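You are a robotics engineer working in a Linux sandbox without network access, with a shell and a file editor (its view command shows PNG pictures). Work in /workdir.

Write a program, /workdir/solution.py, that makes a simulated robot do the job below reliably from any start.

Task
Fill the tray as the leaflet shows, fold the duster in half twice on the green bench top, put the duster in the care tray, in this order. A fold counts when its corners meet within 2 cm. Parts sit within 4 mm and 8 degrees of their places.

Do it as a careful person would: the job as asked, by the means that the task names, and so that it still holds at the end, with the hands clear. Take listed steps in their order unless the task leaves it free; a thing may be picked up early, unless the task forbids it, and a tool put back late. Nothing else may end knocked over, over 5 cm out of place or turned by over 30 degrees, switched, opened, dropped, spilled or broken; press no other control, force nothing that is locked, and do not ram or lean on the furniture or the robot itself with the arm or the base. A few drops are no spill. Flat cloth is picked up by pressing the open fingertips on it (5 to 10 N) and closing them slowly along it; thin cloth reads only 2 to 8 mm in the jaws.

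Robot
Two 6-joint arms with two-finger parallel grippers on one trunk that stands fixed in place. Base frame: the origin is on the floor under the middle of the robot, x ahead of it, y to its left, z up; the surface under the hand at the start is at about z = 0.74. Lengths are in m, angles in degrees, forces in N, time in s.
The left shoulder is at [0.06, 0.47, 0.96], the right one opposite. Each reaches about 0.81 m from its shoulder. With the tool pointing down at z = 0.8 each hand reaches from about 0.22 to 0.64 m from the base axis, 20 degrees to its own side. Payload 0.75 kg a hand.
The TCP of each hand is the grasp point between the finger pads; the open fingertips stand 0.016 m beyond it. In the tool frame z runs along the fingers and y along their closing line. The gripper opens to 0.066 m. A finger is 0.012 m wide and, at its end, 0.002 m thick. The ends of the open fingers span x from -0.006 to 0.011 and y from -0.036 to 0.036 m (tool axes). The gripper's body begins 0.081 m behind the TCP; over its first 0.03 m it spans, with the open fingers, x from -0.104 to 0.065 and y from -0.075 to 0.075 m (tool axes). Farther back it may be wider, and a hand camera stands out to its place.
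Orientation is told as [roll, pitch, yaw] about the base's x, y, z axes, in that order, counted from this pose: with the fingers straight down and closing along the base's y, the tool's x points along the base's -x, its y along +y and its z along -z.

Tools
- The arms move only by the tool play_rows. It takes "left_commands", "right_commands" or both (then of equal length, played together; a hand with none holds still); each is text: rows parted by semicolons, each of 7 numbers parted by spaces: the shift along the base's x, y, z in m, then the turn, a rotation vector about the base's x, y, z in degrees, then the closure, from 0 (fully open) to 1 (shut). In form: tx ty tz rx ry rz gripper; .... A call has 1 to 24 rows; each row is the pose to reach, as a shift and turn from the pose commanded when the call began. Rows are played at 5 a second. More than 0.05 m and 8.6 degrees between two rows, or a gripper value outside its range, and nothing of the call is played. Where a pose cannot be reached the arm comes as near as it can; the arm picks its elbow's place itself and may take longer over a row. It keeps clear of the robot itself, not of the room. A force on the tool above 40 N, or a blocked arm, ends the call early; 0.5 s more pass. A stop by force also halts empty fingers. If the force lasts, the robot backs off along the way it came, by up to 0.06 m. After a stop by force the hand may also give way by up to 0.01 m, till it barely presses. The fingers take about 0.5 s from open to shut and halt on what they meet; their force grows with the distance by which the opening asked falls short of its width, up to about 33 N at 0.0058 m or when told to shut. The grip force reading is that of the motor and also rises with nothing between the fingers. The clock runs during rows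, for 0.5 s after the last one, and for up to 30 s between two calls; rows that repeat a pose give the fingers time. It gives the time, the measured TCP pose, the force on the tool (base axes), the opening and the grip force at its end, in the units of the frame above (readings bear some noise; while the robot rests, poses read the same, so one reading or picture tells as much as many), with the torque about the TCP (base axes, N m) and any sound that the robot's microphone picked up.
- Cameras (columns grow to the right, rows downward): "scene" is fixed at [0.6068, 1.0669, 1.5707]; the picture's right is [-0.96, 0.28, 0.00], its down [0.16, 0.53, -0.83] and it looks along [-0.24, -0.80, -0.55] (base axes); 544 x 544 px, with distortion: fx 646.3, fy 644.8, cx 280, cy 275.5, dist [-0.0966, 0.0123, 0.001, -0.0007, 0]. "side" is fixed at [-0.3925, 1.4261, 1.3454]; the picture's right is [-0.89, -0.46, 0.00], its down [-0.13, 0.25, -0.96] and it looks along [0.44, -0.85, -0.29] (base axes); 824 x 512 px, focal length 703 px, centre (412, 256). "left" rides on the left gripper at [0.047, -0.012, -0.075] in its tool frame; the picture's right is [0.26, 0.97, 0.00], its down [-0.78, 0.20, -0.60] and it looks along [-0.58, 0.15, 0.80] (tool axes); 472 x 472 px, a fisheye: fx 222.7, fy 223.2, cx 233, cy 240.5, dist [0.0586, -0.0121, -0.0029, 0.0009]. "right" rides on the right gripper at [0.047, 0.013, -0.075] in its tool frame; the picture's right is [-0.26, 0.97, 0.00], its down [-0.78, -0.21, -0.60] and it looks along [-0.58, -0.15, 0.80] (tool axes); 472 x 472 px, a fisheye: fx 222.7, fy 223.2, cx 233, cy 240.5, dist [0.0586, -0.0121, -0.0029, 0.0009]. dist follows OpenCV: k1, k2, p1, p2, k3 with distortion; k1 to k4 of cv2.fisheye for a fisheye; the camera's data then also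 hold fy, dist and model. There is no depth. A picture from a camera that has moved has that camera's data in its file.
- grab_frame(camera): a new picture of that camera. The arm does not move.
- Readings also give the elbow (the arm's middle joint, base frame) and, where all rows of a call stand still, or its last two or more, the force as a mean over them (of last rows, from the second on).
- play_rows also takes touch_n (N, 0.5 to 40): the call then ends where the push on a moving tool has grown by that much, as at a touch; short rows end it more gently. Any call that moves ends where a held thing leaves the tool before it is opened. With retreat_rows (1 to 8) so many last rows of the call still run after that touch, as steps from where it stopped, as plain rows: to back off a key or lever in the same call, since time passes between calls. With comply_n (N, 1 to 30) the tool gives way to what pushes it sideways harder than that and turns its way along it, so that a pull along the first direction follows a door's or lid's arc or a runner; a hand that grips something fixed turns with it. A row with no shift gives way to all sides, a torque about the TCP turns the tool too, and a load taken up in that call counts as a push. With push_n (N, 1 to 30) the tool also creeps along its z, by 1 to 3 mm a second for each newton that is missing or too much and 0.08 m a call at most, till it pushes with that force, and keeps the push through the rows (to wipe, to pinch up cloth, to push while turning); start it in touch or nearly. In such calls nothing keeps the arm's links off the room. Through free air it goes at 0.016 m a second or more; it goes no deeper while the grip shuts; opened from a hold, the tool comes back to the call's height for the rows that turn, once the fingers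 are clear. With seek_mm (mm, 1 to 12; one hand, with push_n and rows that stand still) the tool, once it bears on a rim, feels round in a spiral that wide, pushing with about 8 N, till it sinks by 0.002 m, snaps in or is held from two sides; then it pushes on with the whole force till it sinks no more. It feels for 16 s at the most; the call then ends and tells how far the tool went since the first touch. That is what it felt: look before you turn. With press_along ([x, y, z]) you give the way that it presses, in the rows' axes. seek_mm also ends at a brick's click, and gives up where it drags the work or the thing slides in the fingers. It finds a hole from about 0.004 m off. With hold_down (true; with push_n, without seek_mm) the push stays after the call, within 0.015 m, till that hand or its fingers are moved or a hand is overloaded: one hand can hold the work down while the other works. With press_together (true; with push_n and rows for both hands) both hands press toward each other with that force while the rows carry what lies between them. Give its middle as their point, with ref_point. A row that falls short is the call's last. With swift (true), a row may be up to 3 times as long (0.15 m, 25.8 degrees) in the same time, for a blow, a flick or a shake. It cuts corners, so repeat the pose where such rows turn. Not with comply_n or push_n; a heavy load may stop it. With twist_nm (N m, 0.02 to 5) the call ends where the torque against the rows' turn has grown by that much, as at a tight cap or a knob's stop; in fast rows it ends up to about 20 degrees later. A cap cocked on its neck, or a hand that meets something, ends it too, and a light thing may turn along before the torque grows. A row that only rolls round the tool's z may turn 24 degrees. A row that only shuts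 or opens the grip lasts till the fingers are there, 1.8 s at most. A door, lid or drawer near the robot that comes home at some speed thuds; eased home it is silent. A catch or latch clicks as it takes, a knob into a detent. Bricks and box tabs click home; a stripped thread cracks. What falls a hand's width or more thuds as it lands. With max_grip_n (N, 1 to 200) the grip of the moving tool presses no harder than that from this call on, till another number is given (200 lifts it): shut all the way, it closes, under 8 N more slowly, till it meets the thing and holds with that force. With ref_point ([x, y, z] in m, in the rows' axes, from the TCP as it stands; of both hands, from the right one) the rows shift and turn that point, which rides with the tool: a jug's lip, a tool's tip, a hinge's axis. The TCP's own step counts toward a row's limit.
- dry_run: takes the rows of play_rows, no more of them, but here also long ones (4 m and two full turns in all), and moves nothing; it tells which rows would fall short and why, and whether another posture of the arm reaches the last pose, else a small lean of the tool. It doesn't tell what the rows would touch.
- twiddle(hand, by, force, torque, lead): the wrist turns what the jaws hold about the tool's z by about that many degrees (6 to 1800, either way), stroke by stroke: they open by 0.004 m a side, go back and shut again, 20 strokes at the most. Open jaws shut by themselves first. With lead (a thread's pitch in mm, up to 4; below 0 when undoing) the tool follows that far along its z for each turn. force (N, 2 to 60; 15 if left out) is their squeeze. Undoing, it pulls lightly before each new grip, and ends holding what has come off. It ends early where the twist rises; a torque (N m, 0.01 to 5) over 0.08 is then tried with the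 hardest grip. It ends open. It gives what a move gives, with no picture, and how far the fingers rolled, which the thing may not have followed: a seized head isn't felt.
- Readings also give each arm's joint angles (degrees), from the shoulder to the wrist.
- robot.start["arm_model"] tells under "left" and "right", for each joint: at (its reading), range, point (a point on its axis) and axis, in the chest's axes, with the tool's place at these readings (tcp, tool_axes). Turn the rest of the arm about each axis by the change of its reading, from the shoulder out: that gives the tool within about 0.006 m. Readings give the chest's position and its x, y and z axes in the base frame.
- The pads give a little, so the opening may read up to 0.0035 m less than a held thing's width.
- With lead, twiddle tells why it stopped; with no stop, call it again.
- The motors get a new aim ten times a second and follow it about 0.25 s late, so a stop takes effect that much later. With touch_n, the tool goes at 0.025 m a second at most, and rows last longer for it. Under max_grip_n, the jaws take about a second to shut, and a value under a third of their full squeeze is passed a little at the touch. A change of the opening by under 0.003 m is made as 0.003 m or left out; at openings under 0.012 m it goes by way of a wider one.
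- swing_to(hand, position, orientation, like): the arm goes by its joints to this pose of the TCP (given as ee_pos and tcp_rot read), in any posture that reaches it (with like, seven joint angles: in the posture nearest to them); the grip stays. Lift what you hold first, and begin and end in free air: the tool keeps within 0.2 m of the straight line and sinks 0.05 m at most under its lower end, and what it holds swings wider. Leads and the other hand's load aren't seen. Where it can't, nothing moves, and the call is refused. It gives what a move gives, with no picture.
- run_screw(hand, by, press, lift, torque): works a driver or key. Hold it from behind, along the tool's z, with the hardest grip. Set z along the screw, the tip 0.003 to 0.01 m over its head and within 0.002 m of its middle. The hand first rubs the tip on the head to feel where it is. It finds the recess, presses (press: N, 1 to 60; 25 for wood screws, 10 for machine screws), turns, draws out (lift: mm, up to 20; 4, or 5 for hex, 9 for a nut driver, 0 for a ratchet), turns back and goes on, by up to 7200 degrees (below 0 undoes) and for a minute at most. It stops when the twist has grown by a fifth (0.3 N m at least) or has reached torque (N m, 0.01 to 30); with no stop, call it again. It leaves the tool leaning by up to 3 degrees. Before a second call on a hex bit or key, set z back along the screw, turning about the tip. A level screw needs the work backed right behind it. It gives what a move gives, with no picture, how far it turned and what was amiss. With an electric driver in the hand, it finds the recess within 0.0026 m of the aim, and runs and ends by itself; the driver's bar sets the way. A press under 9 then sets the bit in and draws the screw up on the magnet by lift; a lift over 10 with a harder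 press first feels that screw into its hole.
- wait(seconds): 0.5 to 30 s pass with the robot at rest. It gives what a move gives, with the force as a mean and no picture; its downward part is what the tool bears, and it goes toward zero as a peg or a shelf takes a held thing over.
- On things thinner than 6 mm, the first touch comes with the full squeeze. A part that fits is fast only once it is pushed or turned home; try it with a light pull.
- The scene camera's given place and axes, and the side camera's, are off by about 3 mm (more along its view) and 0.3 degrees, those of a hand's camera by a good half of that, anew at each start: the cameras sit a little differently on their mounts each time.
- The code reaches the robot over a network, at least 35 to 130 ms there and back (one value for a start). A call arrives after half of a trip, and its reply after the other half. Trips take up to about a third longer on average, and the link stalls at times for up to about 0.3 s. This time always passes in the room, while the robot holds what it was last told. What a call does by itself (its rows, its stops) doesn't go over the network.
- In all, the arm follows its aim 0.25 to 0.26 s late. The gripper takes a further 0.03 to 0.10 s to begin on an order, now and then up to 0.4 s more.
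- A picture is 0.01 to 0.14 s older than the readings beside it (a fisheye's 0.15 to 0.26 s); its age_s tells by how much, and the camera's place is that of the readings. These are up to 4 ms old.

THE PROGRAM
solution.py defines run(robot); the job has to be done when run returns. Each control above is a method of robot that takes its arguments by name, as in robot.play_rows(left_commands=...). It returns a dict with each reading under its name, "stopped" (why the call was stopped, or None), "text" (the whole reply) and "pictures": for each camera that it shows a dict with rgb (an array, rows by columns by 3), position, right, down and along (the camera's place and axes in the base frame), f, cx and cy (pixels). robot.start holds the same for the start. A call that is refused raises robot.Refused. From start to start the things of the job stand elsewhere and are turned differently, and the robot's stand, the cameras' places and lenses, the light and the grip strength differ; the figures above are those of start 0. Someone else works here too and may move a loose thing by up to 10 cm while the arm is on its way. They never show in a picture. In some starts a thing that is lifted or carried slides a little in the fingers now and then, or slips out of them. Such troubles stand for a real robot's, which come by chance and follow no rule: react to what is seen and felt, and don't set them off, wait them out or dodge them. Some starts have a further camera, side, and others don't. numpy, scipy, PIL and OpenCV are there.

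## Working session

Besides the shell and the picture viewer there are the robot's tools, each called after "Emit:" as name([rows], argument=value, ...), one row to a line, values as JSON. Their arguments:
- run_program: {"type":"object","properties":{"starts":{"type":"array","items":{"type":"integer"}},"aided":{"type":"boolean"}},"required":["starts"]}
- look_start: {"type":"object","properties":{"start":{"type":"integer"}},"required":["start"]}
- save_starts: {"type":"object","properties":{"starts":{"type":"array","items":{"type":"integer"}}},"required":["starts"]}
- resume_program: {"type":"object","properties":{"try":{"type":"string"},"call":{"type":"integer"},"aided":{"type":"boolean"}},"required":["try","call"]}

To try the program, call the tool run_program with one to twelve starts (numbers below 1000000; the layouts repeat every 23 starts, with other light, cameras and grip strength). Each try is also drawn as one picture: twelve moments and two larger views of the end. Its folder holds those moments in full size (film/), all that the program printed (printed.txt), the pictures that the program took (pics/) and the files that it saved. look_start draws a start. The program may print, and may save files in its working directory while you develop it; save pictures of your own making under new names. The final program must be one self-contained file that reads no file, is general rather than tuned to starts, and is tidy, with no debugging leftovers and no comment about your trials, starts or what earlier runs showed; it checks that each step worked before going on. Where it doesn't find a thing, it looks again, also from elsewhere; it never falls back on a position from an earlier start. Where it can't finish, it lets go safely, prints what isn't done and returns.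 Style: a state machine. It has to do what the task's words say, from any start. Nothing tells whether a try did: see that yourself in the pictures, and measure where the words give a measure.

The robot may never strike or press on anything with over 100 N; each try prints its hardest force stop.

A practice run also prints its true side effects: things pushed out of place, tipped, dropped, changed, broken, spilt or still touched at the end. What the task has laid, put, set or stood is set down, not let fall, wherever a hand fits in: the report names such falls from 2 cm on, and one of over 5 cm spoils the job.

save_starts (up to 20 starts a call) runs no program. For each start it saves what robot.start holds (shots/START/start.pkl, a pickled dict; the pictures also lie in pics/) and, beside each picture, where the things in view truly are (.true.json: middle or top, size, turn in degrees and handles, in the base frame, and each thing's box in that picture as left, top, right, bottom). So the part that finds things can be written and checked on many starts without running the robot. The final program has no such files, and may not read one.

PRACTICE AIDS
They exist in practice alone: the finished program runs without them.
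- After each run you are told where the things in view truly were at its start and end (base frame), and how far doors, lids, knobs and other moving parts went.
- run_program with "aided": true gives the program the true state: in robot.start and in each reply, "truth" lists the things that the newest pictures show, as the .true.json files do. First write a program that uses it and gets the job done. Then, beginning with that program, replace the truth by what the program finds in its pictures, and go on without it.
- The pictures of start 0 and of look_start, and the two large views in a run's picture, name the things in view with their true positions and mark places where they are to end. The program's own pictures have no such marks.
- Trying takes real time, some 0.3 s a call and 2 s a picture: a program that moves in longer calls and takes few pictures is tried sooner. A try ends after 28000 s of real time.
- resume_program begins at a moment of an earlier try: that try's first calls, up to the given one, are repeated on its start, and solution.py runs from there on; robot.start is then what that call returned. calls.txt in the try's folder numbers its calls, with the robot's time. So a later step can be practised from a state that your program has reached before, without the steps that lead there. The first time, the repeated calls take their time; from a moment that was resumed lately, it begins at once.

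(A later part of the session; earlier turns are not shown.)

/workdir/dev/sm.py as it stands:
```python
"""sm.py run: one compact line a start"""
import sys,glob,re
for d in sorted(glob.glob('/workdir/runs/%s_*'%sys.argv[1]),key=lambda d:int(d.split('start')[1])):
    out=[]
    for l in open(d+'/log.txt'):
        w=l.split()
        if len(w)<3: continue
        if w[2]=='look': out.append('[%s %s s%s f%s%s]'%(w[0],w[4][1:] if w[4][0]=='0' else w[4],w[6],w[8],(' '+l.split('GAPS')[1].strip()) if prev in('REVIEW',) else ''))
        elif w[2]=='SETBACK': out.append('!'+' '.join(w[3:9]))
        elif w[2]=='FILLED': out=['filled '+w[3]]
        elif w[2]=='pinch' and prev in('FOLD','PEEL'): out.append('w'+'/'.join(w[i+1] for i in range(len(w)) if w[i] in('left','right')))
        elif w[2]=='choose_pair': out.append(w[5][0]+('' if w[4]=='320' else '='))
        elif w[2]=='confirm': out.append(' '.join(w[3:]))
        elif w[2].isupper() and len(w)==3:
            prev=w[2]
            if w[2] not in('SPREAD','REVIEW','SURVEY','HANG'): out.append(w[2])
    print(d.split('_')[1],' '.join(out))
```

Emit:
run_program(starts=[12,13,14,15,16,17,18,19,20,21,22,7], aided=true)

```text
start 12: the program ran to its end; ended at 652 s after 361 calls; force stops 0; side effects: none; picture: runs/068_start12/film.png
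truly, at the start (base frame, m): wax tin middle [0.403, 0.401, 0.755], turned 11.0 degrees; oil bottle middle [0.42, 0.073, 0.782], turned 129.0 degrees; cork sanding block middle [0.39, 0.154, 0.757], turned -96.0 degrees; filler stick middle [0.329, -0.009, 0.766], turned -48.0 degrees; filler stick middle [0.29, 0.257, 0.766], turned -122.0 degrees; duster middle [0.545, 0.223, 0.759], its own corners [[0.529, 0.342, 0.741], [0.517, 0.245, 0.741], [0.643, 0.135, 0.741], [0.479, 0.232, 0.769]], 22% lying open; green bench top top [0.608, -0.05, 0.74], turned -90.0 degrees; care tray top [0.391, -0.375, 0.744], turned -90.0 degrees; care tray middle [0.428, -0.375, 0.755], turned -90.0 degrees; leaflet middle [0.751, -0.102, 0.873], turned -93.0 degrees
truly, at the end (base frame, m): wax tin middle [0.505, 0.736, 0.755], turned 23.0 degrees; oil bottle middle [0.31, 0.739, 0.782], turned 177.0 degrees; cork sanding block middle [0.453, 0.735, 0.757], turned -53.0 degrees; filler stick middle [0.366, 0.736, 0.766], turned 13.0 degrees; filler stick middle [0.408, 0.733, 0.766], turned -79.0 degrees; duster middle [0.369, 0.033, 0.743], its own corners [[0.236, -0.123, 0.741], [0.224, 0.142, 0.741], [0.488, 0.187, 0.741], [0.489, -0.07, 0.741]], 87% lying open; green bench top top [0.608, -0.05, 0.74], turned -90.0 degrees; care tray top [0.391, -0.375, 0.744], turned -90.0 degrees; care tray middle [0.428, -0.375, 0.755], turned -90.0 degrees

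start 13: the program ran to its end; ended at 664 s after 355 calls; force stops 0; side effects: none; picture: runs/068_start13/film.png
truly, at the start (base frame, m): wax tin middle [0.318, 0.249, 0.755], turned -8.0 degrees; oil bottle middle [0.447, 0.267, 0.782], turned -110.0 degrees; cork sanding block middle [0.393, 0.355, 0.757], turned -79.0 degrees; filler stick middle [0.312, 0.167, 0.766], turned -40.0 degrees; filler stick middle [0.337, 0.315, 0.766], turned 32.0 degrees; duster middle [0.56, 0.233, 0.756], its own corners [[0.552, 0.359, 0.742], [0.55, 0.266, 0.741], [0.66, 0.135, 0.741], [0.498, 0.244, 0.741]], 27% lying open; green bench top top [0.608, -0.05, 0.74], turned -90.0 degrees; care tray top [0.391, -0.375, 0.744], turned -90.0 degrees
truly, at the end (base frame, m): wax tin middle [0.493, 0.747, 0.755], turned 32.0 degrees; oil bottle middle [0.297, 0.742, 0.782], turned -83.0 degrees; cork sanding block middle [0.444, 0.745, 0.757], turned -56.0 degrees; filler stick middle [0.346, 0.712, 0.748], turned -2.0 degrees; filler stick middle [0.395, 0.742, 0.766], turned 62.0 degrees; duster middle [0.366, -0.021, 0.744], its own corners [[0.509, -0.086, 0.764], [0.245, -0.136, 0.757], [0.233, 0.125, 0.741], [0.514, 0.076, 0.749]], 74% lying open; green bench top top [0.608, -0.05, 0.74], turned -90.0 degrees; care tray top [0.391, -0.375, 0.744], turned -90.0 degrees; care tray middle [0.428, -0.375, 0.755], turned -90.0 degrees
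truly, parts that move: sample box lid flap turns from 90 (shut) to 0 (open) degrees: 0 at the start, 0 to 0 on the way, 0 at the end; sample box right lid wing turns from 90 (shut) to 0 (open) degrees: 0 at the start, 0 to 0 on the way, 0 at the end; sample box lid turns from 90 (shut) to 0 (open) degrees: 0 at the start, 0 to 0 on the way, 0 at the end; sample box left lid wing turns from 90 (shut) to 0 (open) degrees: 0 at the start, 0 to 0 on the way, 0 at the end

start 14: the program ran to its end; ended at 664 s after 367 calls; force stops 0; side effects: none; picture: runs/068_start14/film.png
truly, at the start (base frame, m): wax tin middle [0.331, 0.308, 0.755], turned -148.0 degrees; oil bottle middle [0.457, 0.38, 0.782], turned 13.0 degrees; cork sanding block middle [0.278, 0.077, 0.757], turned -145.0 degrees; filler stick middle [0.317, 0.181, 0.766], turned -156.0 degrees; filler stick middle [0.424, 0.265, 0.766], turned 46.0 degrees; duster middle [0.537, 0.177, 0.759], its own corners [[0.496, 0.287, 0.741], [0.536, 0.191, 0.741], [0.633, 0.1, 0.741], [0.482, 0.167, 0.767]], 20% lying open; green bench top top [0.608, -0.05, 0.74], turned -90.0 degrees; care tray top [0.391, -0.375, 0.744], turned -90.0 degrees; care tray middle [0.428, -0.375, 0.755], turned -90.0 degrees
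truly, at the end (base frame, m): wax tin middle [0.492, 0.745, 0.755], turned -117.0 degrees; oil bottle middle [0.296, 0.739, 0.782], turned 25.0 degrees; cork sanding block middle [0.443, 0.746, 0.757], turned -84.0 degrees; filler stick middle [0.346, 0.741, 0.766], turned -107.0 degrees; filler stick middle [0.459, 0.253, 0.748], turned 61.0 degrees; duster middle [0.358, 0.004, 0.745], its own corners [[0.236, -0.148, 0.741], [0.464, -0.132, 0.742], [0.453, 0.137, 0.742], [0.248, 0.126, 0.742]], 76% lying open; green bench top top [0.608, -0.05, 0.74], turned -90.0 degrees; care tray top [0.391, -0.375, 0.744], turned -90.0 degrees; care tray middle [0.428, -0.375, 0.755], turned -90.0 degrees

start 15: the program ran to its end; ended at 673 s after 373 calls; force stops 0; side effects: none; picture: runs/068_start15/film.png
truly, at the start (base frame, m): wax tin middle [0.382, 0.268, 0.755], turned 147.0 degrees; oil bottle middle [0.506, 0.446, 0.782], turned -72.0 degrees; cork sanding block middle [0.289, 0.251, 0.757], turned -41.0 degrees; filler stick middle [0.4, -0.027, 0.766], turned -76.0 degrees; filler stick middle [0.305, 0.392, 0.766], turned -127.0 degrees; duster middle [0.49, 0.192, 0.756], its own corners [[0.481, 0.313, 0.741], [0.519, 0.204, 0.741], [0.578, 0.071, 0.741], [0.415, 0.213, 0.741]], 29% lying open; green bench top top [0.608, -0.05, 0.74], turned -90.0 degrees; care tray top [0.391, -0.375, 0.744], turned -90.0 degrees; care tray middle [0.428, -0.375, 0.755], turned -90.0 degrees
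truly, at the end (base frame, m): wax tin middle [0.498, 0.744, 0.755], turned 179.0 degrees; oil bottle middle [0.302, 0.744, 0.782], turned -69.0 degrees; cork sanding block middle [0.259, 0.352, 0.757], turned -71.0 degrees; filler stick middle [0.353, 0.74, 0.766], turned -16.0 degrees; filler stick middle [0.402, 0.741, 0.766], turned -110.0 degrees; duster middle [0.502, 0.012, 0.745], its own corners [[0.438, -0.123, 0.741], [0.44, 0.077, 0.744], [0.438, 0.167, 0.743], [0.489, -0.085, 0.743]], 42% lying open; green bench top top [0.608, -0.05, 0.74], turned -90.0 degrees; care tray top [0.391, -0.375, 0.744], turned -90.0 degrees; care tray middle [0.428, -0.375, 0.755], turned -90.0 degrees; leaflet middle [0.771, -0.192, 0.873], turned -108.0 degrees

start 16: the program ran to its end; ended at 659 s after 361 calls; force stops 0; side effects: care wax on the floor; care oil on the floor; care block on the floor; care stick2 on the floor; picture: runs/068_start16/film.png
truly, at the start (base frame, m): wax tin middle [0.475, 0.373, 0.755], turned 98.0 degrees; oil bottle middle [0.3, 0.422, 0.782], turned 46.0 degrees; cork sanding block middle [0.464, 0.051, 0.757], turned 84.0 degrees; filler stick middle [0.329, 0.297, 0.766], turned -160.0 degrees; filler stick middle [0.374, 0.332, 0.766], turned -61.0 degrees; duster middle [0.634, 0.284, 0.757], its own corners [[0.609, 0.411, 0.741], [0.626, 0.295, 0.741], [0.717, 0.174, 0.741], [0.576, 0.278, 0.741]], 22% lying open; green bench top top [0.658, 0.0, 0.74], turned -90.0 degrees; care tray top [0.441, -0.325, 0.744], turned -90.0 degrees; care tray middle [0.478, -0.325, 0.755], turned -90.0 degrees
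truly, at the end (base frame, m): wax tin middle [0.443, 0.713, 0.027], turned 20.0 degrees; oil bottle middle [0.298, 0.534, 0.017], turned 0.0 degrees; cork sanding block middle [0.524, 0.837, 0.017], turned -99.0 degrees; filler stick middle [0.493, 0.199, 0.748], turned -117.0 degrees; filler stick middle [0.576, 0.628, 0.008], turned -44.0 degrees; duster middle [0.457, -0.018, 0.742], its own corners [[0.592, 0.134, 0.741], [0.303, 0.102, 0.744], [0.322, -0.177, 0.744], [0.604, -0.145, 0.757]], 93% lying open; green bench top top [0.658, 0.0, 0.74], turned -90.0 degrees; care tray top [0.441, -0.325, 0.744], turned -90.0 degrees; care tray middle [0.478, -0.325, 0.755], turned -90.0 degrees; leaflet middle [0.796, -0.228, 0.873], turned -94.0 degrees

start 17: the program ran to its end; ended at 659 s after 365 calls; force stops 0; side effects: none; picture: runs/068_start17/film.png
truly, at the start (base frame, m): wax tin middle [0.3, 0.263, 0.755], turned 52.0 degrees; oil bottle middle [0.4, 0.188, 0.782], turned 27.0 degrees; cork sanding block middle [0.419, 0.267, 0.757], turned 144.0 degrees; filler stick middle [0.294, 0.341, 0.766], turned 10.0 degrees; filler stick middle [0.334, 0.133, 0.766], turned 85.0 degrees; duster middle [0.565, 0.244, 0.756], its own corners [[0.507, 0.359, 0.745], [0.53, 0.246, 0.743], [0.667, 0.183, 0.741], [0.595, 0.274, 0.741]], 26% lying open; green bench top top [0.608, -0.05, 0.74], turned -90.0 degrees; care tray top [0.391, -0.375, 0.744], turned -90.0 degrees; care tray middle [0.428, -0.375, 0.755], turned -90.0 degrees
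truly, at the end (base frame, m): wax tin middle [0.482, 0.742, 0.755], turned 89.0 degrees; oil bottle middle [0.292, 0.471, 0.757], turned 73.0 degrees; cork sanding block middle [0.434, 0.733, 0.757], turned 173.0 degrees; filler stick middle [0.294, 0.371, 0.766], turned -29.0 degrees; filler stick middle [0.394, 0.747, 0.766], turned 136.0 degrees; duster middle [0.515, 0.018, 0.747], its own corners [[0.491, 0.17, 0.745], [0.497, 0.172, 0.753], [0.448, -0.103, 0.741], [0.446, -0.107, 0.741]], 33% lying open; green bench top top [0.608, -0.05, 0.74], turned -90.0 degrees; care tray top [0.391, -0.375, 0.744], turned -90.0 degrees; leaflet middle [0.709, -0.261, 0.873], turned -90.0 degrees; care tray middle [0.428, -0.375, 0.755], turned -90.0 degrees

start 18: the program ran to its end; ended at 663 s after 372 calls; force stops 0; side effects: care wax on the floor; care oil on the floor; care block on the floor; care stick2 on the floor; picture: runs/068_start18/film.png
truly, at the start (base frame, m): wax tin middle [0.368, 0.408, 0.755], turned -96.0 degrees; oil bottle middle [0.346, 0.13, 0.782], turned -23.0 degrees; cork sanding block middle [0.338, 0.247, 0.757], turned 40.0 degrees; filler stick middle [0.299, 0.314, 0.766], turned 37.0 degrees; filler stick middle [0.279, 0.468, 0.766], turned 74.0 degrees; duster middle [0.536, 0.296, 0.758], its own corners [[0.494, 0.418, 0.744], [0.522, 0.317, 0.741], [0.634, 0.192, 0.741], [0.489, 0.293, 0.784]], 20% lying open; green bench top top [0.608, 0.05, 0.74], turned -90.0 degrees; care tray top [0.391, -0.275, 0.744], turned -90.0 degrees; care tray middle [0.428, -0.275, 0.755], turned -90.0 degrees
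truly, at the end (base frame, m): wax tin middle [0.773, 0.888, 0.015], turned 101.0 degrees; oil bottle middle [0.26, 0.788, 0.017], turned 44.0 degrees; cork sanding block middle [0.473, 0.74, 0.017], turned 79.0 degrees; filler stick middle [0.294, 0.319, 0.766], turned 44.0 degrees; filler stick middle [0.396, 0.746, 0.026], turned 89.0 degrees; duster middle [0.374, 0.042, 0.744], its own corners [[0.238, 0.19, 0.749], [0.455, 0.133, 0.741], [0.487, -0.095, 0.741], [0.255, -0.094, 0.741]], 84% lying open; green bench top top [0.608, 0.05, 0.74], turned -90.0 degrees; care tray top [0.391, -0.276, 0.744], turned -90.0 degrees; care tray middle [0.428, -0.276, 0.755], turned -90.0 degrees

start 19: the program ran to its end; ended at 653 s after 370 calls; force stops 0; side effects: none; picture: runs/068_start19/film.png
truly, at the start (base frame, m): wax tin middle [0.377, 0.281, 0.755], turned 140.0 degrees; oil bottle middle [0.313, 0.176, 0.782], turned -106.0 degrees; cork sanding block middle [0.297, 0.377, 0.757], turned -158.0 degrees; filler stick middle [0.29, 0.126, 0.766], turned 88.0 degrees; filler stick middle [0.381, 0.103, 0.766], turned -50.0 degrees; duster middle [0.551, 0.261, 0.76], its own corners [[0.532, 0.376, 0.741], [0.542, 0.276, 0.74], [0.655, 0.18, 0.741], [0.523, 0.307, 0.782]], 19% lying open; green bench top top [0.608, -0.05, 0.74], turned -90.0 degrees; care tray top [0.391, -0.375, 0.744], turned -90.0 degrees; care tray middle [0.428, -0.375, 0.755], turned -90.0 degrees
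truly, at the end (base frame, m): wax tin middle [0.495, 0.749, 0.755], turned 171.0 degrees; oil bottle middle [0.299, 0.748, 0.782], turned -57.0 degrees; cork sanding block middle [0.349, 0.403, 0.757], turned -132.0 degrees; filler stick middle [0.349, 0.747, 0.766], turned 144.0 degrees; filler stick middle [0.4, 0.745, 0.766], turned 0.0 degrees; duster middle [0.466, 0.001, 0.745], its own corners [[0.524, -0.162, 0.769], [0.576, 0.084, 0.767], [0.411, 0.097, 0.744], [0.298, -0.078, 0.741]], 76% lying open; green bench top top [0.608, -0.05, 0.74], turned -90.0 degrees; care tray top [0.391, -0.375, 0.744], turned -90.0 degrees; leaflet middle [0.774, -0.188, 0.873], turned -78.0 degrees; care tray middle [0.428, -0.375, 0.755], turned -90.0 degrees

start 20: the program ran to its end; ended at 654 s after 347 calls; force stops 1, the hardest at 40 N; side effects: care wax on the floor; care oil on the floor; care block on the floor; care stick1 on the floor; care stick2 on the floor; picture: runs/068_start20/film.png
truly, at the start (base frame, m): wax tin middle [0.431, 0.476, 0.755], turned 38.0 degrees; oil bottle middle [0.43, 0.224, 0.782], turned 34.0 degrees; cork sanding block middle [0.569, 0.419, 0.757], turned -74.0 degrees; filler stick middle [0.41, 0.37, 0.766], turned -9.0 degrees; filler stick middle [0.309, 0.377, 0.766], turned -102.0 degrees; duster middle [0.589, 0.255, 0.759], its own corners [[0.56, 0.367, 0.741], [0.597, 0.27, 0.741], [0.678, 0.169, 0.741], [0.547, 0.278, 0.778]], 20% lying open; green bench top top [0.658, 0.0, 0.74], turned -90.0 degrees; care tray top [0.441, -0.325, 0.744], turned -90.0 degrees; care tray middle [0.478, -0.325, 0.755], turned -90.0 degrees
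truly, at the end (base frame, m): wax tin middle [0.499, 0.642, 0.015], turned 37.0 degrees; oil bottle middle [0.303, 0.642, 0.017], turned 0.0 degrees; cork sanding block middle [0.451, 0.701, 0.017], turned 67.0 degrees; filler stick middle [0.351, 0.759, 0.024], turned -6.0 degrees; filler stick middle [0.397, 0.815, 0.014], turned 3.0 degrees; duster middle [0.525, 0.013, 0.743], its own corners [[0.45, -0.126, 0.741], [0.497, 0.152, 0.742], [0.458, 0.165, 0.742], [0.454, -0.128, 0.741]], 49% lying open; green bench top top [0.658, 0.0, 0.74], turned -90.0 degrees; care tray top [0.441, -0.325, 0.744], turned -90.0 degrees; care tray middle [0.478, -0.325, 0.755], turned -90.0 degrees; leaflet middle [0.804, -0.178, 0.873], turned -104.0 degrees
truly, parts that move: sample box lid flap turns from 90 (shut) to 0 (open) degrees: 0 at the start, 0 to 0 on the way, 0 at the end

start 21: the program ran to its end; ended at 641 s after 366 calls; force stops 0; side effects: none; picture: runs/068_start21/film.png
truly, at the start (base frame, m): wax tin middle [0.377, 0.329, 0.755], turned -18.0 degrees; oil bottle middle [0.306, 0.229, 0.782], turned 8.0 degrees; cork sanding block middle [0.41, 0.026, 0.757], turned 159.0 degrees; filler stick middle [0.411, 0.247, 0.766], turned 157.0 degrees; filler stick middle [0.379, 0.405, 0.766], turned 109.0 degrees; duster middle [0.576, 0.243, 0.757], its own corners [[0.524, 0.346, 0.741], [0.565, 0.245, 0.743], [0.688, 0.166, 0.741], [0.503, 0.217, 0.741]], 26% lying open; green bench top top [0.608, -0.05, 0.74], turned -90.0 degrees; care tray top [0.391, -0.375, 0.744], turned -90.0 degrees
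truly, at the end (base frame, m): wax tin middle [0.312, 0.388, 0.755], turned -26.0 degrees; oil bottle middle [0.303, 0.74, 0.782], turned 52.0 degrees; cork sanding block middle [0.451, 0.745, 0.757], turned -148.0 degrees; filler stick middle [0.353, 0.741, 0.766], turned -170.0 degrees; filler stick middle [0.402, 0.743, 0.766], turned 121.0 degrees; duster middle [0.318, 0.008, 0.746], its own corners [[0.452, -0.022, 0.741], [0.264, 0.126, 0.743], [0.244, 0.148, 0.741], [0.233, -0.14, 0.758]], 51% lying open; green bench top top [0.608, -0.05, 0.74], turned -90.0 degrees; care tray top [0.391, -0.375, 0.744], turned -90.0 degrees; care tray middle [0.428, -0.375, 0.755], turned -90.0 degrees

start 22: the program ran to its end; ended at 678 s after 378 calls; force stops 0; side effects: none; picture: runs/068_start22/film.png
truly, at the start (base frame, m): wax tin middle [0.436, 0.316, 0.755], turned 19.0 degrees; oil bottle middle [0.287, 0.064, 0.782], turned 8.0 degrees; cork sanding block middle [0.291, 0.247, 0.757], turned 170.0 degrees; filler stick middle [0.425, 0.478, 0.766], turned 30.0 degrees; filler stick middle [0.41, 0.041, 0.766], turned 141.0 degrees; duster middle [0.524, 0.214, 0.761], its own corners [[0.518, 0.328, 0.742], [0.524, 0.227, 0.74], [0.595, 0.097, 0.741], [0.488, 0.251, 0.766]], 20% lying open; green bench top top [0.608, -0.05, 0.74], turned -90.0 degrees; care tray top [0.391, -0.375, 0.744], turned -90.0 degrees; care tray middle [0.428, -0.375, 0.755], turned -90.0 degrees
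truly, at the end (base frame, m): wax tin middle [0.496, 0.738, 0.755], turned 44.0 degrees; oil bottle middle [0.309, 0.736, 0.782], turned 69.0 degrees; cork sanding block middle [0.258, 0.285, 0.757], turned 71.0 degrees; filler stick middle [0.41, 0.448, 0.748], turned -28.0 degrees; filler stick middle [0.434, 0.239, 0.748], turned -107.0 degrees; duster middle [0.382, -0.017, 0.744], its own corners [[0.248, 0.117, 0.752], [0.233, -0.138, 0.749], [0.522, -0.158, 0.741], [0.496, 0.006, 0.747]], 78% lying open; green bench top top [0.608, -0.05, 0.74], turned -90.0 degrees; care tray top [0.391, -0.375, 0.744], turned -90.0 degrees; care tray middle [0.428, -0.375, 0.755], turned -90.0 degrees
truly, parts that move: sample box lid flap turns from 90 (shut) to 0 (open) degrees: 0 at the start, 0 to 0 on the way, 0 at the end; sample box right lid wing turns from 90 (shut) to 0 (open) degrees: 0 at the start, 0 to 0 on the way, 0 at the end; sample box lid turns from 90 (shut) to 0 (open) degrees: 0 at the start, 0 to 0 on the way, 0 at the end; sample box left lid wing turns from 90 (shut) to 0 (open) degrees: 0 at the start, 0 to 0 on the way, 0 at the end

start 7: the program ran to its end; ended at 693 s after 377 calls; force stops 0; side effects: care wax on the floor; care oil on the floor; care block on the floor; care stick1 on the floor; care stick2 on the floor; picture: runs/068_start7/film.png
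truly, at the start (base frame, m): wax tin middle [0.321, 0.379, 0.755], turned -40.0 degrees; oil bottle middle [0.317, 0.475, 0.782], turned -38.0 degrees; cork sanding block middle [0.346, 0.302, 0.757], turned 180.0 degrees; filler stick middle [0.378, 0.506, 0.766], turned -61.0 degrees; filler stick middle [0.585, 0.406, 0.766], turned 0.0 degrees; duster middle [0.524, 0.259, 0.76], its own corners [[0.491, 0.359, 0.741], [0.506, 0.265, 0.741], [0.615, 0.162, 0.741], [0.488, 0.264, 0.786]], 20% lying open; green bench top top [0.608, 0.05, 0.74], turned -90.0 degrees; care tray top [0.391, -0.275, 0.744], turned -90.0 degrees; care tray middle [0.428, -0.275, 0.755], turned -90.0 degrees
truly, at the end (base frame, m): wax tin middle [0.324, 0.768, 0.015], turned -165.0 degrees; oil bottle middle [0.233, 0.759, 0.017], turned 107.0 degrees; cork sanding block middle [0.293, 0.705, 0.017], turned 155.0 degrees; filler stick middle [0.254, 0.822, 0.008], turned -120.0 degrees; filler stick middle [0.286, 0.734, 0.008], turned -80.0 degrees; duster middle [0.504, 0.047, 0.747], its own corners [[0.48, -0.097, 0.742], [0.449, -0.006, 0.747], [0.498, 0.203, 0.741], [0.44, 0.083, 0.741]], 39% lying open; green bench top top [0.608, 0.05, 0.74], turned -90.0 degrees; care tray top [0.391, -0.275, 0.744], turned -90.0 degrees; care tray middle [0.428, -0.275, 0.755], turned -90.0 degrees; leaflet middle [0.764, -0.118, 0.873], turned -89.0 degrees
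```

```bash
cd /workdir/dev; python3 sm.py 068 | cut -c1-1100; python3 fs.py 068
```

```text
start7 [59 .23 s25 f191] DRAG [80 .34 s14 f148] f [113 .50 s17 f125] b [145 .88 s18 f55] f= !the fingers missed the duster [167 .88 s15 f63] f= [191 1.01 s7 f10] FOLD w2.2/1.9 [219 .51 s7 f14 10:25 32:10] SLIDE [237 .51 s8 f16 10:26 32:10] FOLD w2.5/7.0 [263 .26 s10 f20 10:28 20:20 21:28 30:20 31:26 32:3] PEEL w1.6 [281 .45 s32 f114] b !the fingers missed the duster [302 .44 s25 f125] f [332 .59 s18 f168] DRAG [351 .30 s30 f220] f
start12 [59 .21 s21 f203] DRAG [85 .28 s28 f239] f [117 .48 s1000 f275] b= [145 .84 s17 f47] f= [170 1.01 s6 f11] FOLD w2.4/1.9 [197 .48 s7 f16 21:21 30:14] SLIDE [217 .48 s5 f14 21:24 30:13] FOLD w2.4/2.7 [242 .25 s17 f22 10:7 20:30 21:26 30:6 31:2 32:27] PEEL w2.2 [268 .18 s10 f196] f !left hand out of reach, approached [300 .30 s22 f198] f [333 .62 s25 f115] b=
start13 [59 .28 s19 f196] DRAG [82 .45 s22 f164] f [108 1.04 s5 f8] FOLD w2.0/2.2 [137 .52 s5 f15 21:9 30:4] SLIDE [154 .51 s5 f17 21:9 30:4] FOLD w2.6/2.7 [181 .26 s10 f14 10:2 20:7 21:6 30:5 31:6 32:11] PEEL w2.0 [201 .33 s12 f198] f [228 .35 s10 f203] f= [254 .44 s25 f188] b [283 .45 s1000 f226] f= [317 .99 s16 f11] SMOOTH [328 .99 s12 f11] b=
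start14 [59 .19 s19 f209] DRAG [87 .26 s24 f205] f [118 .56 s15 f205] b= [147 .99 s10 f13] FOLD w2.0/2.0 [178 .52 s8 f18 10:6 32:10] SLIDE [198 .52 s6 f16 10:7 32:9] FOLD w2.7/2.3 [221 .27 s14 f15 10:20 20:24 21:10 30:4 31:20 32:22] PEEL w2.0 [241 .34 s23 f184] f [273 .43 s15 f180] b [313 .37 s1000 f274] f [337 .46 s1000 f596] b
start15 [56 .29 s1000 f265] DRAG [84 .32 s12 f178] b [117 .48 s37 f152] f [145 .85 s13 f71] b= [169 .94 s8 f17] f= [192 .95 s10 f56] b= [219 .93 s15 f30] f= [242 1.01 s8 f7] FOLD w7.7/1.8 [273 .52 s12 f13 21:13 30:16] SLIDE [288 .52 s11 f12 21:13 30:17] FOLD w2.6/2.4 [316 .26 s11 f19 10:7 20:14 21:11 30:15 31:11 32:7] PEEL w1.9 [334 .33 s27 f184] f [359 .44 s22 f135] b !the fingers missed the duster
start16 [56 .23 s1000 f283] DRAG [77 .42 s50 f146] f= [107 .78 s11 f89] b= [132 .97 s7 f14] FOLD w2.2/2.4 !right hand out of reach, approached [163 .52 s12 f146] f= [190 .50 s13 f163] b= [219 .56 s22 f173] f [247 .38 s33 f201] b [279 .81 s27 f46] f= [306 .94 s21 f26] b= [333 .90 s28 f27] f=
start17 [59 .27 s37 f168] DRAG [87 .31 s19 f157] b [121 .48 s19 f157] f !the fingers missed the duster [138 .49 s14 f150] f !stopped in row 6 (left hand): [163 .30 s16 f159] b [199 .57 s27 f137] f= [227 .96 s5 f11] FOLD w6.4/2.4 [262 .51 s10 f7 10:12 32:11] SLIDE [276 .51 s8 f10 10:11 32:13] FOLD w2.4/2.4 [307 .27 s19 f33 10:24 20:31 21:9 30:34 31:15 32:9] PEEL w1.6 [335 .37 s34 f189] f
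start18 [59 .26 s25 f174] DRAG [83 .34 s21 f209] f [112 .59 s35 f206] b= [144 .94 s12 f23] f= [174 1.02 s5 f6] FOLD w1.9/2.3 [207 .49 s7 f14 10:12 32:8] SLIDE [225 .48 s11 f14 10:12 32:7] FOLD w2.6/2.7 [254 .25 s14 f25 10:18 20:24 21:15 30:35 31:22 32:12] PEEL w2.0 [276 .35 s22 f178] b [308 .56 s26 f123] f [340 .85 s15 f57] b=
start19 [59 .19 s19 f198] DRAG [85 .30 s17 f156] f [111 .71 s17 f85] b= [139 .98 s8 f6] FOLD w2.0/2.5 [172 .49 s6 f13 10:1 32:5] SLIDE [188 .49 s10 f15 10:1 32:4] FOLD w2.7/2.7 [215 .25 s11 f9 10:1 20:3 21:4 30:5 31:4 32:5] PEEL w2.0 [236 .33 s10 f176] b [267 .53 s21 f106] DRAG !the fingers missed the duster [291 .54 s22 f108] DRAG [322 .34 s30 f167] f !the fingers missed the duster [345 .31 s30 f177] f
start20 [56 .21 s20 f203] DRAG !the fingers missed the duster [75 .21 s16 f183] DRAG [100 .34 s25 f207] f [128 .90 s12 f70] b= [153 .99 s9 f22] f= [181 1.00 s25 f15] b= [211 1.00 s9 f31] f= [232 1.00 s10 f15] SMOOTH [245 1.01 s12 f9] b= [267 .99 s7 f28] f= [292 1.01 s7 f15] FOLD w2.4/1.9 !left hand out of reach, approached [324 .52 s4 f143] f=
start21 [59 .27 s19 f193] DRAG [88 .29 s1000 f314] f [114 .91 s14 f73] b= [143 .97 s9 f32] f= [171 1.01 s12 f14] SMOOTH [183 1.01 s12 f13] b= [206 .99 s8 f29] f= [233 1.01 s6 f11] FOLD w2.3/2.1 [266 .53 s20 f29 21:19 30:32] SLIDE [283 .52 s19 f31 21:19 30:31] [286 .52 s19 f143] DRAG [311 .39 s17 f129] f [339 .43 s23 f183] b=
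start22 [59 .21 s26 f187] DRAG [81 .36 s21 f204] f [107 .46 s15 f162] b [135 .50 s16 f223] DRAG !the fingers missed the duster [150 .53 s20 f205] DRAG [172 .36 s19 f172] f [195 .48 s15 f252] b= [222 .75 s16 f72] f= [255 .78 s9 f74] f= [289 .78 s12 f78] b= [318 .83 s8 f69] f= [348 .79 s12 f72] b=
068s7:219 F1 2.2/1.9 s7 f14 shear +12 sides L292 R290 N283 F286 z3 | far-near L(-9 +23) R(-2 +10)
068s7:263    F2 2.5/7.0 s10 f20 in: inner-outer N(+10 +3) F(-23 +11) | out N(+2 -1) F(-28 +4) outer far-near(+18 -21) WORST 28
068s12:197 F1 2.4/1.9 s7 f16 shear -14 sides L293 R292 N282 F286 z7 | far-near L(-4 -13) R(+7 -20)
068s12:242    F2 2.4/2.7 s17 f22 in: inner-outer N(-21 -12) F(+13 +0) | out N(-18 -18) F(+2 -6) outer far-near(-1 +7) WORST 30
068s13:137 F1 2.0/2.2 s5 f15 shear +7 sides L282 R294 N292 F284 z0 | far-near L(-3 +3) R(+8 +3)
068s13:181    F2 2.6/2.7 s10 f14 in: inner-outer N(+5 -7) F(-2 +3) | out N(+0 -6) F(-3 +4) outer far-near(+5 -10) WORST 11
068s14:178 F1 2.0/2.0 s8 f18 shear +4 sides L278 R281 N291 F277 z21 | far-near L(-2 +5) R(+0 +10)
068s14:221    F2 2.7/2.3 s14 f15 in: inner-outer N(+9 +1) F(-6 +2) | out N(-14 -17) F(-17 -11) outer far-near(+4 -9) WORST 24
068s15:273 F1 7.7/1.8 s12 f13 shear +1 sides L285 R289 N290 F282 z0 | far-near L(-11 -2) R(-13 +3)
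068s15:316    F2 2.6/2.4 s11 f19 in: inner-outer N(+3 +13) F(+3 +11) | out N(+0 +11) F(-11 +10) outer far-near(+5 +2) WORST 15
068s17:262 F1 6.4/2.4 s10 f7 shear -6 sides L279 R282 N284 F277 z5 | far-near L(-10 -3) R(-11 +1)
068s17:307    F2 2.4/2.4 s19 f33 in: inner-outer N(+0 +10) F(+3 +12) | out N(-20 -13) F(-3 +7) outer far-near(+3 +8) WORST 34
068s18:207 F1 1.9/2.3 s7 f14 shear -7 sides L290 R291 N289 F288 z0 | far-near L(+5 -6) R(-3 -12)
068s18:254    F2 2.6/2.7 s14 f25 in: inner-outer N(-12 -1) F(+5 -5) | out N(-18 -2) F(+9 +5) outer far-near(-1 +15) WORST 35
068s19:172 F1 2.0/2.5 s6 f13 shear +1 sides L280 R282 N266 F287 z5 | far-near L(+0 +1) R(+2 +5)
068s19:215    F2 2.7/2.7 s11 f9 in: inner-outer N(+4 -1) F(-0 +0) | out N(+0 -5) F(+1 +1) outer far-near(-1 -2) WORST 5
068s21:266 F1 2.3/2.1 s20 f29 shear +24 sides L291 R259 N290 F280 z0 | far-near L(-2 +19) R(-6 +25)
```

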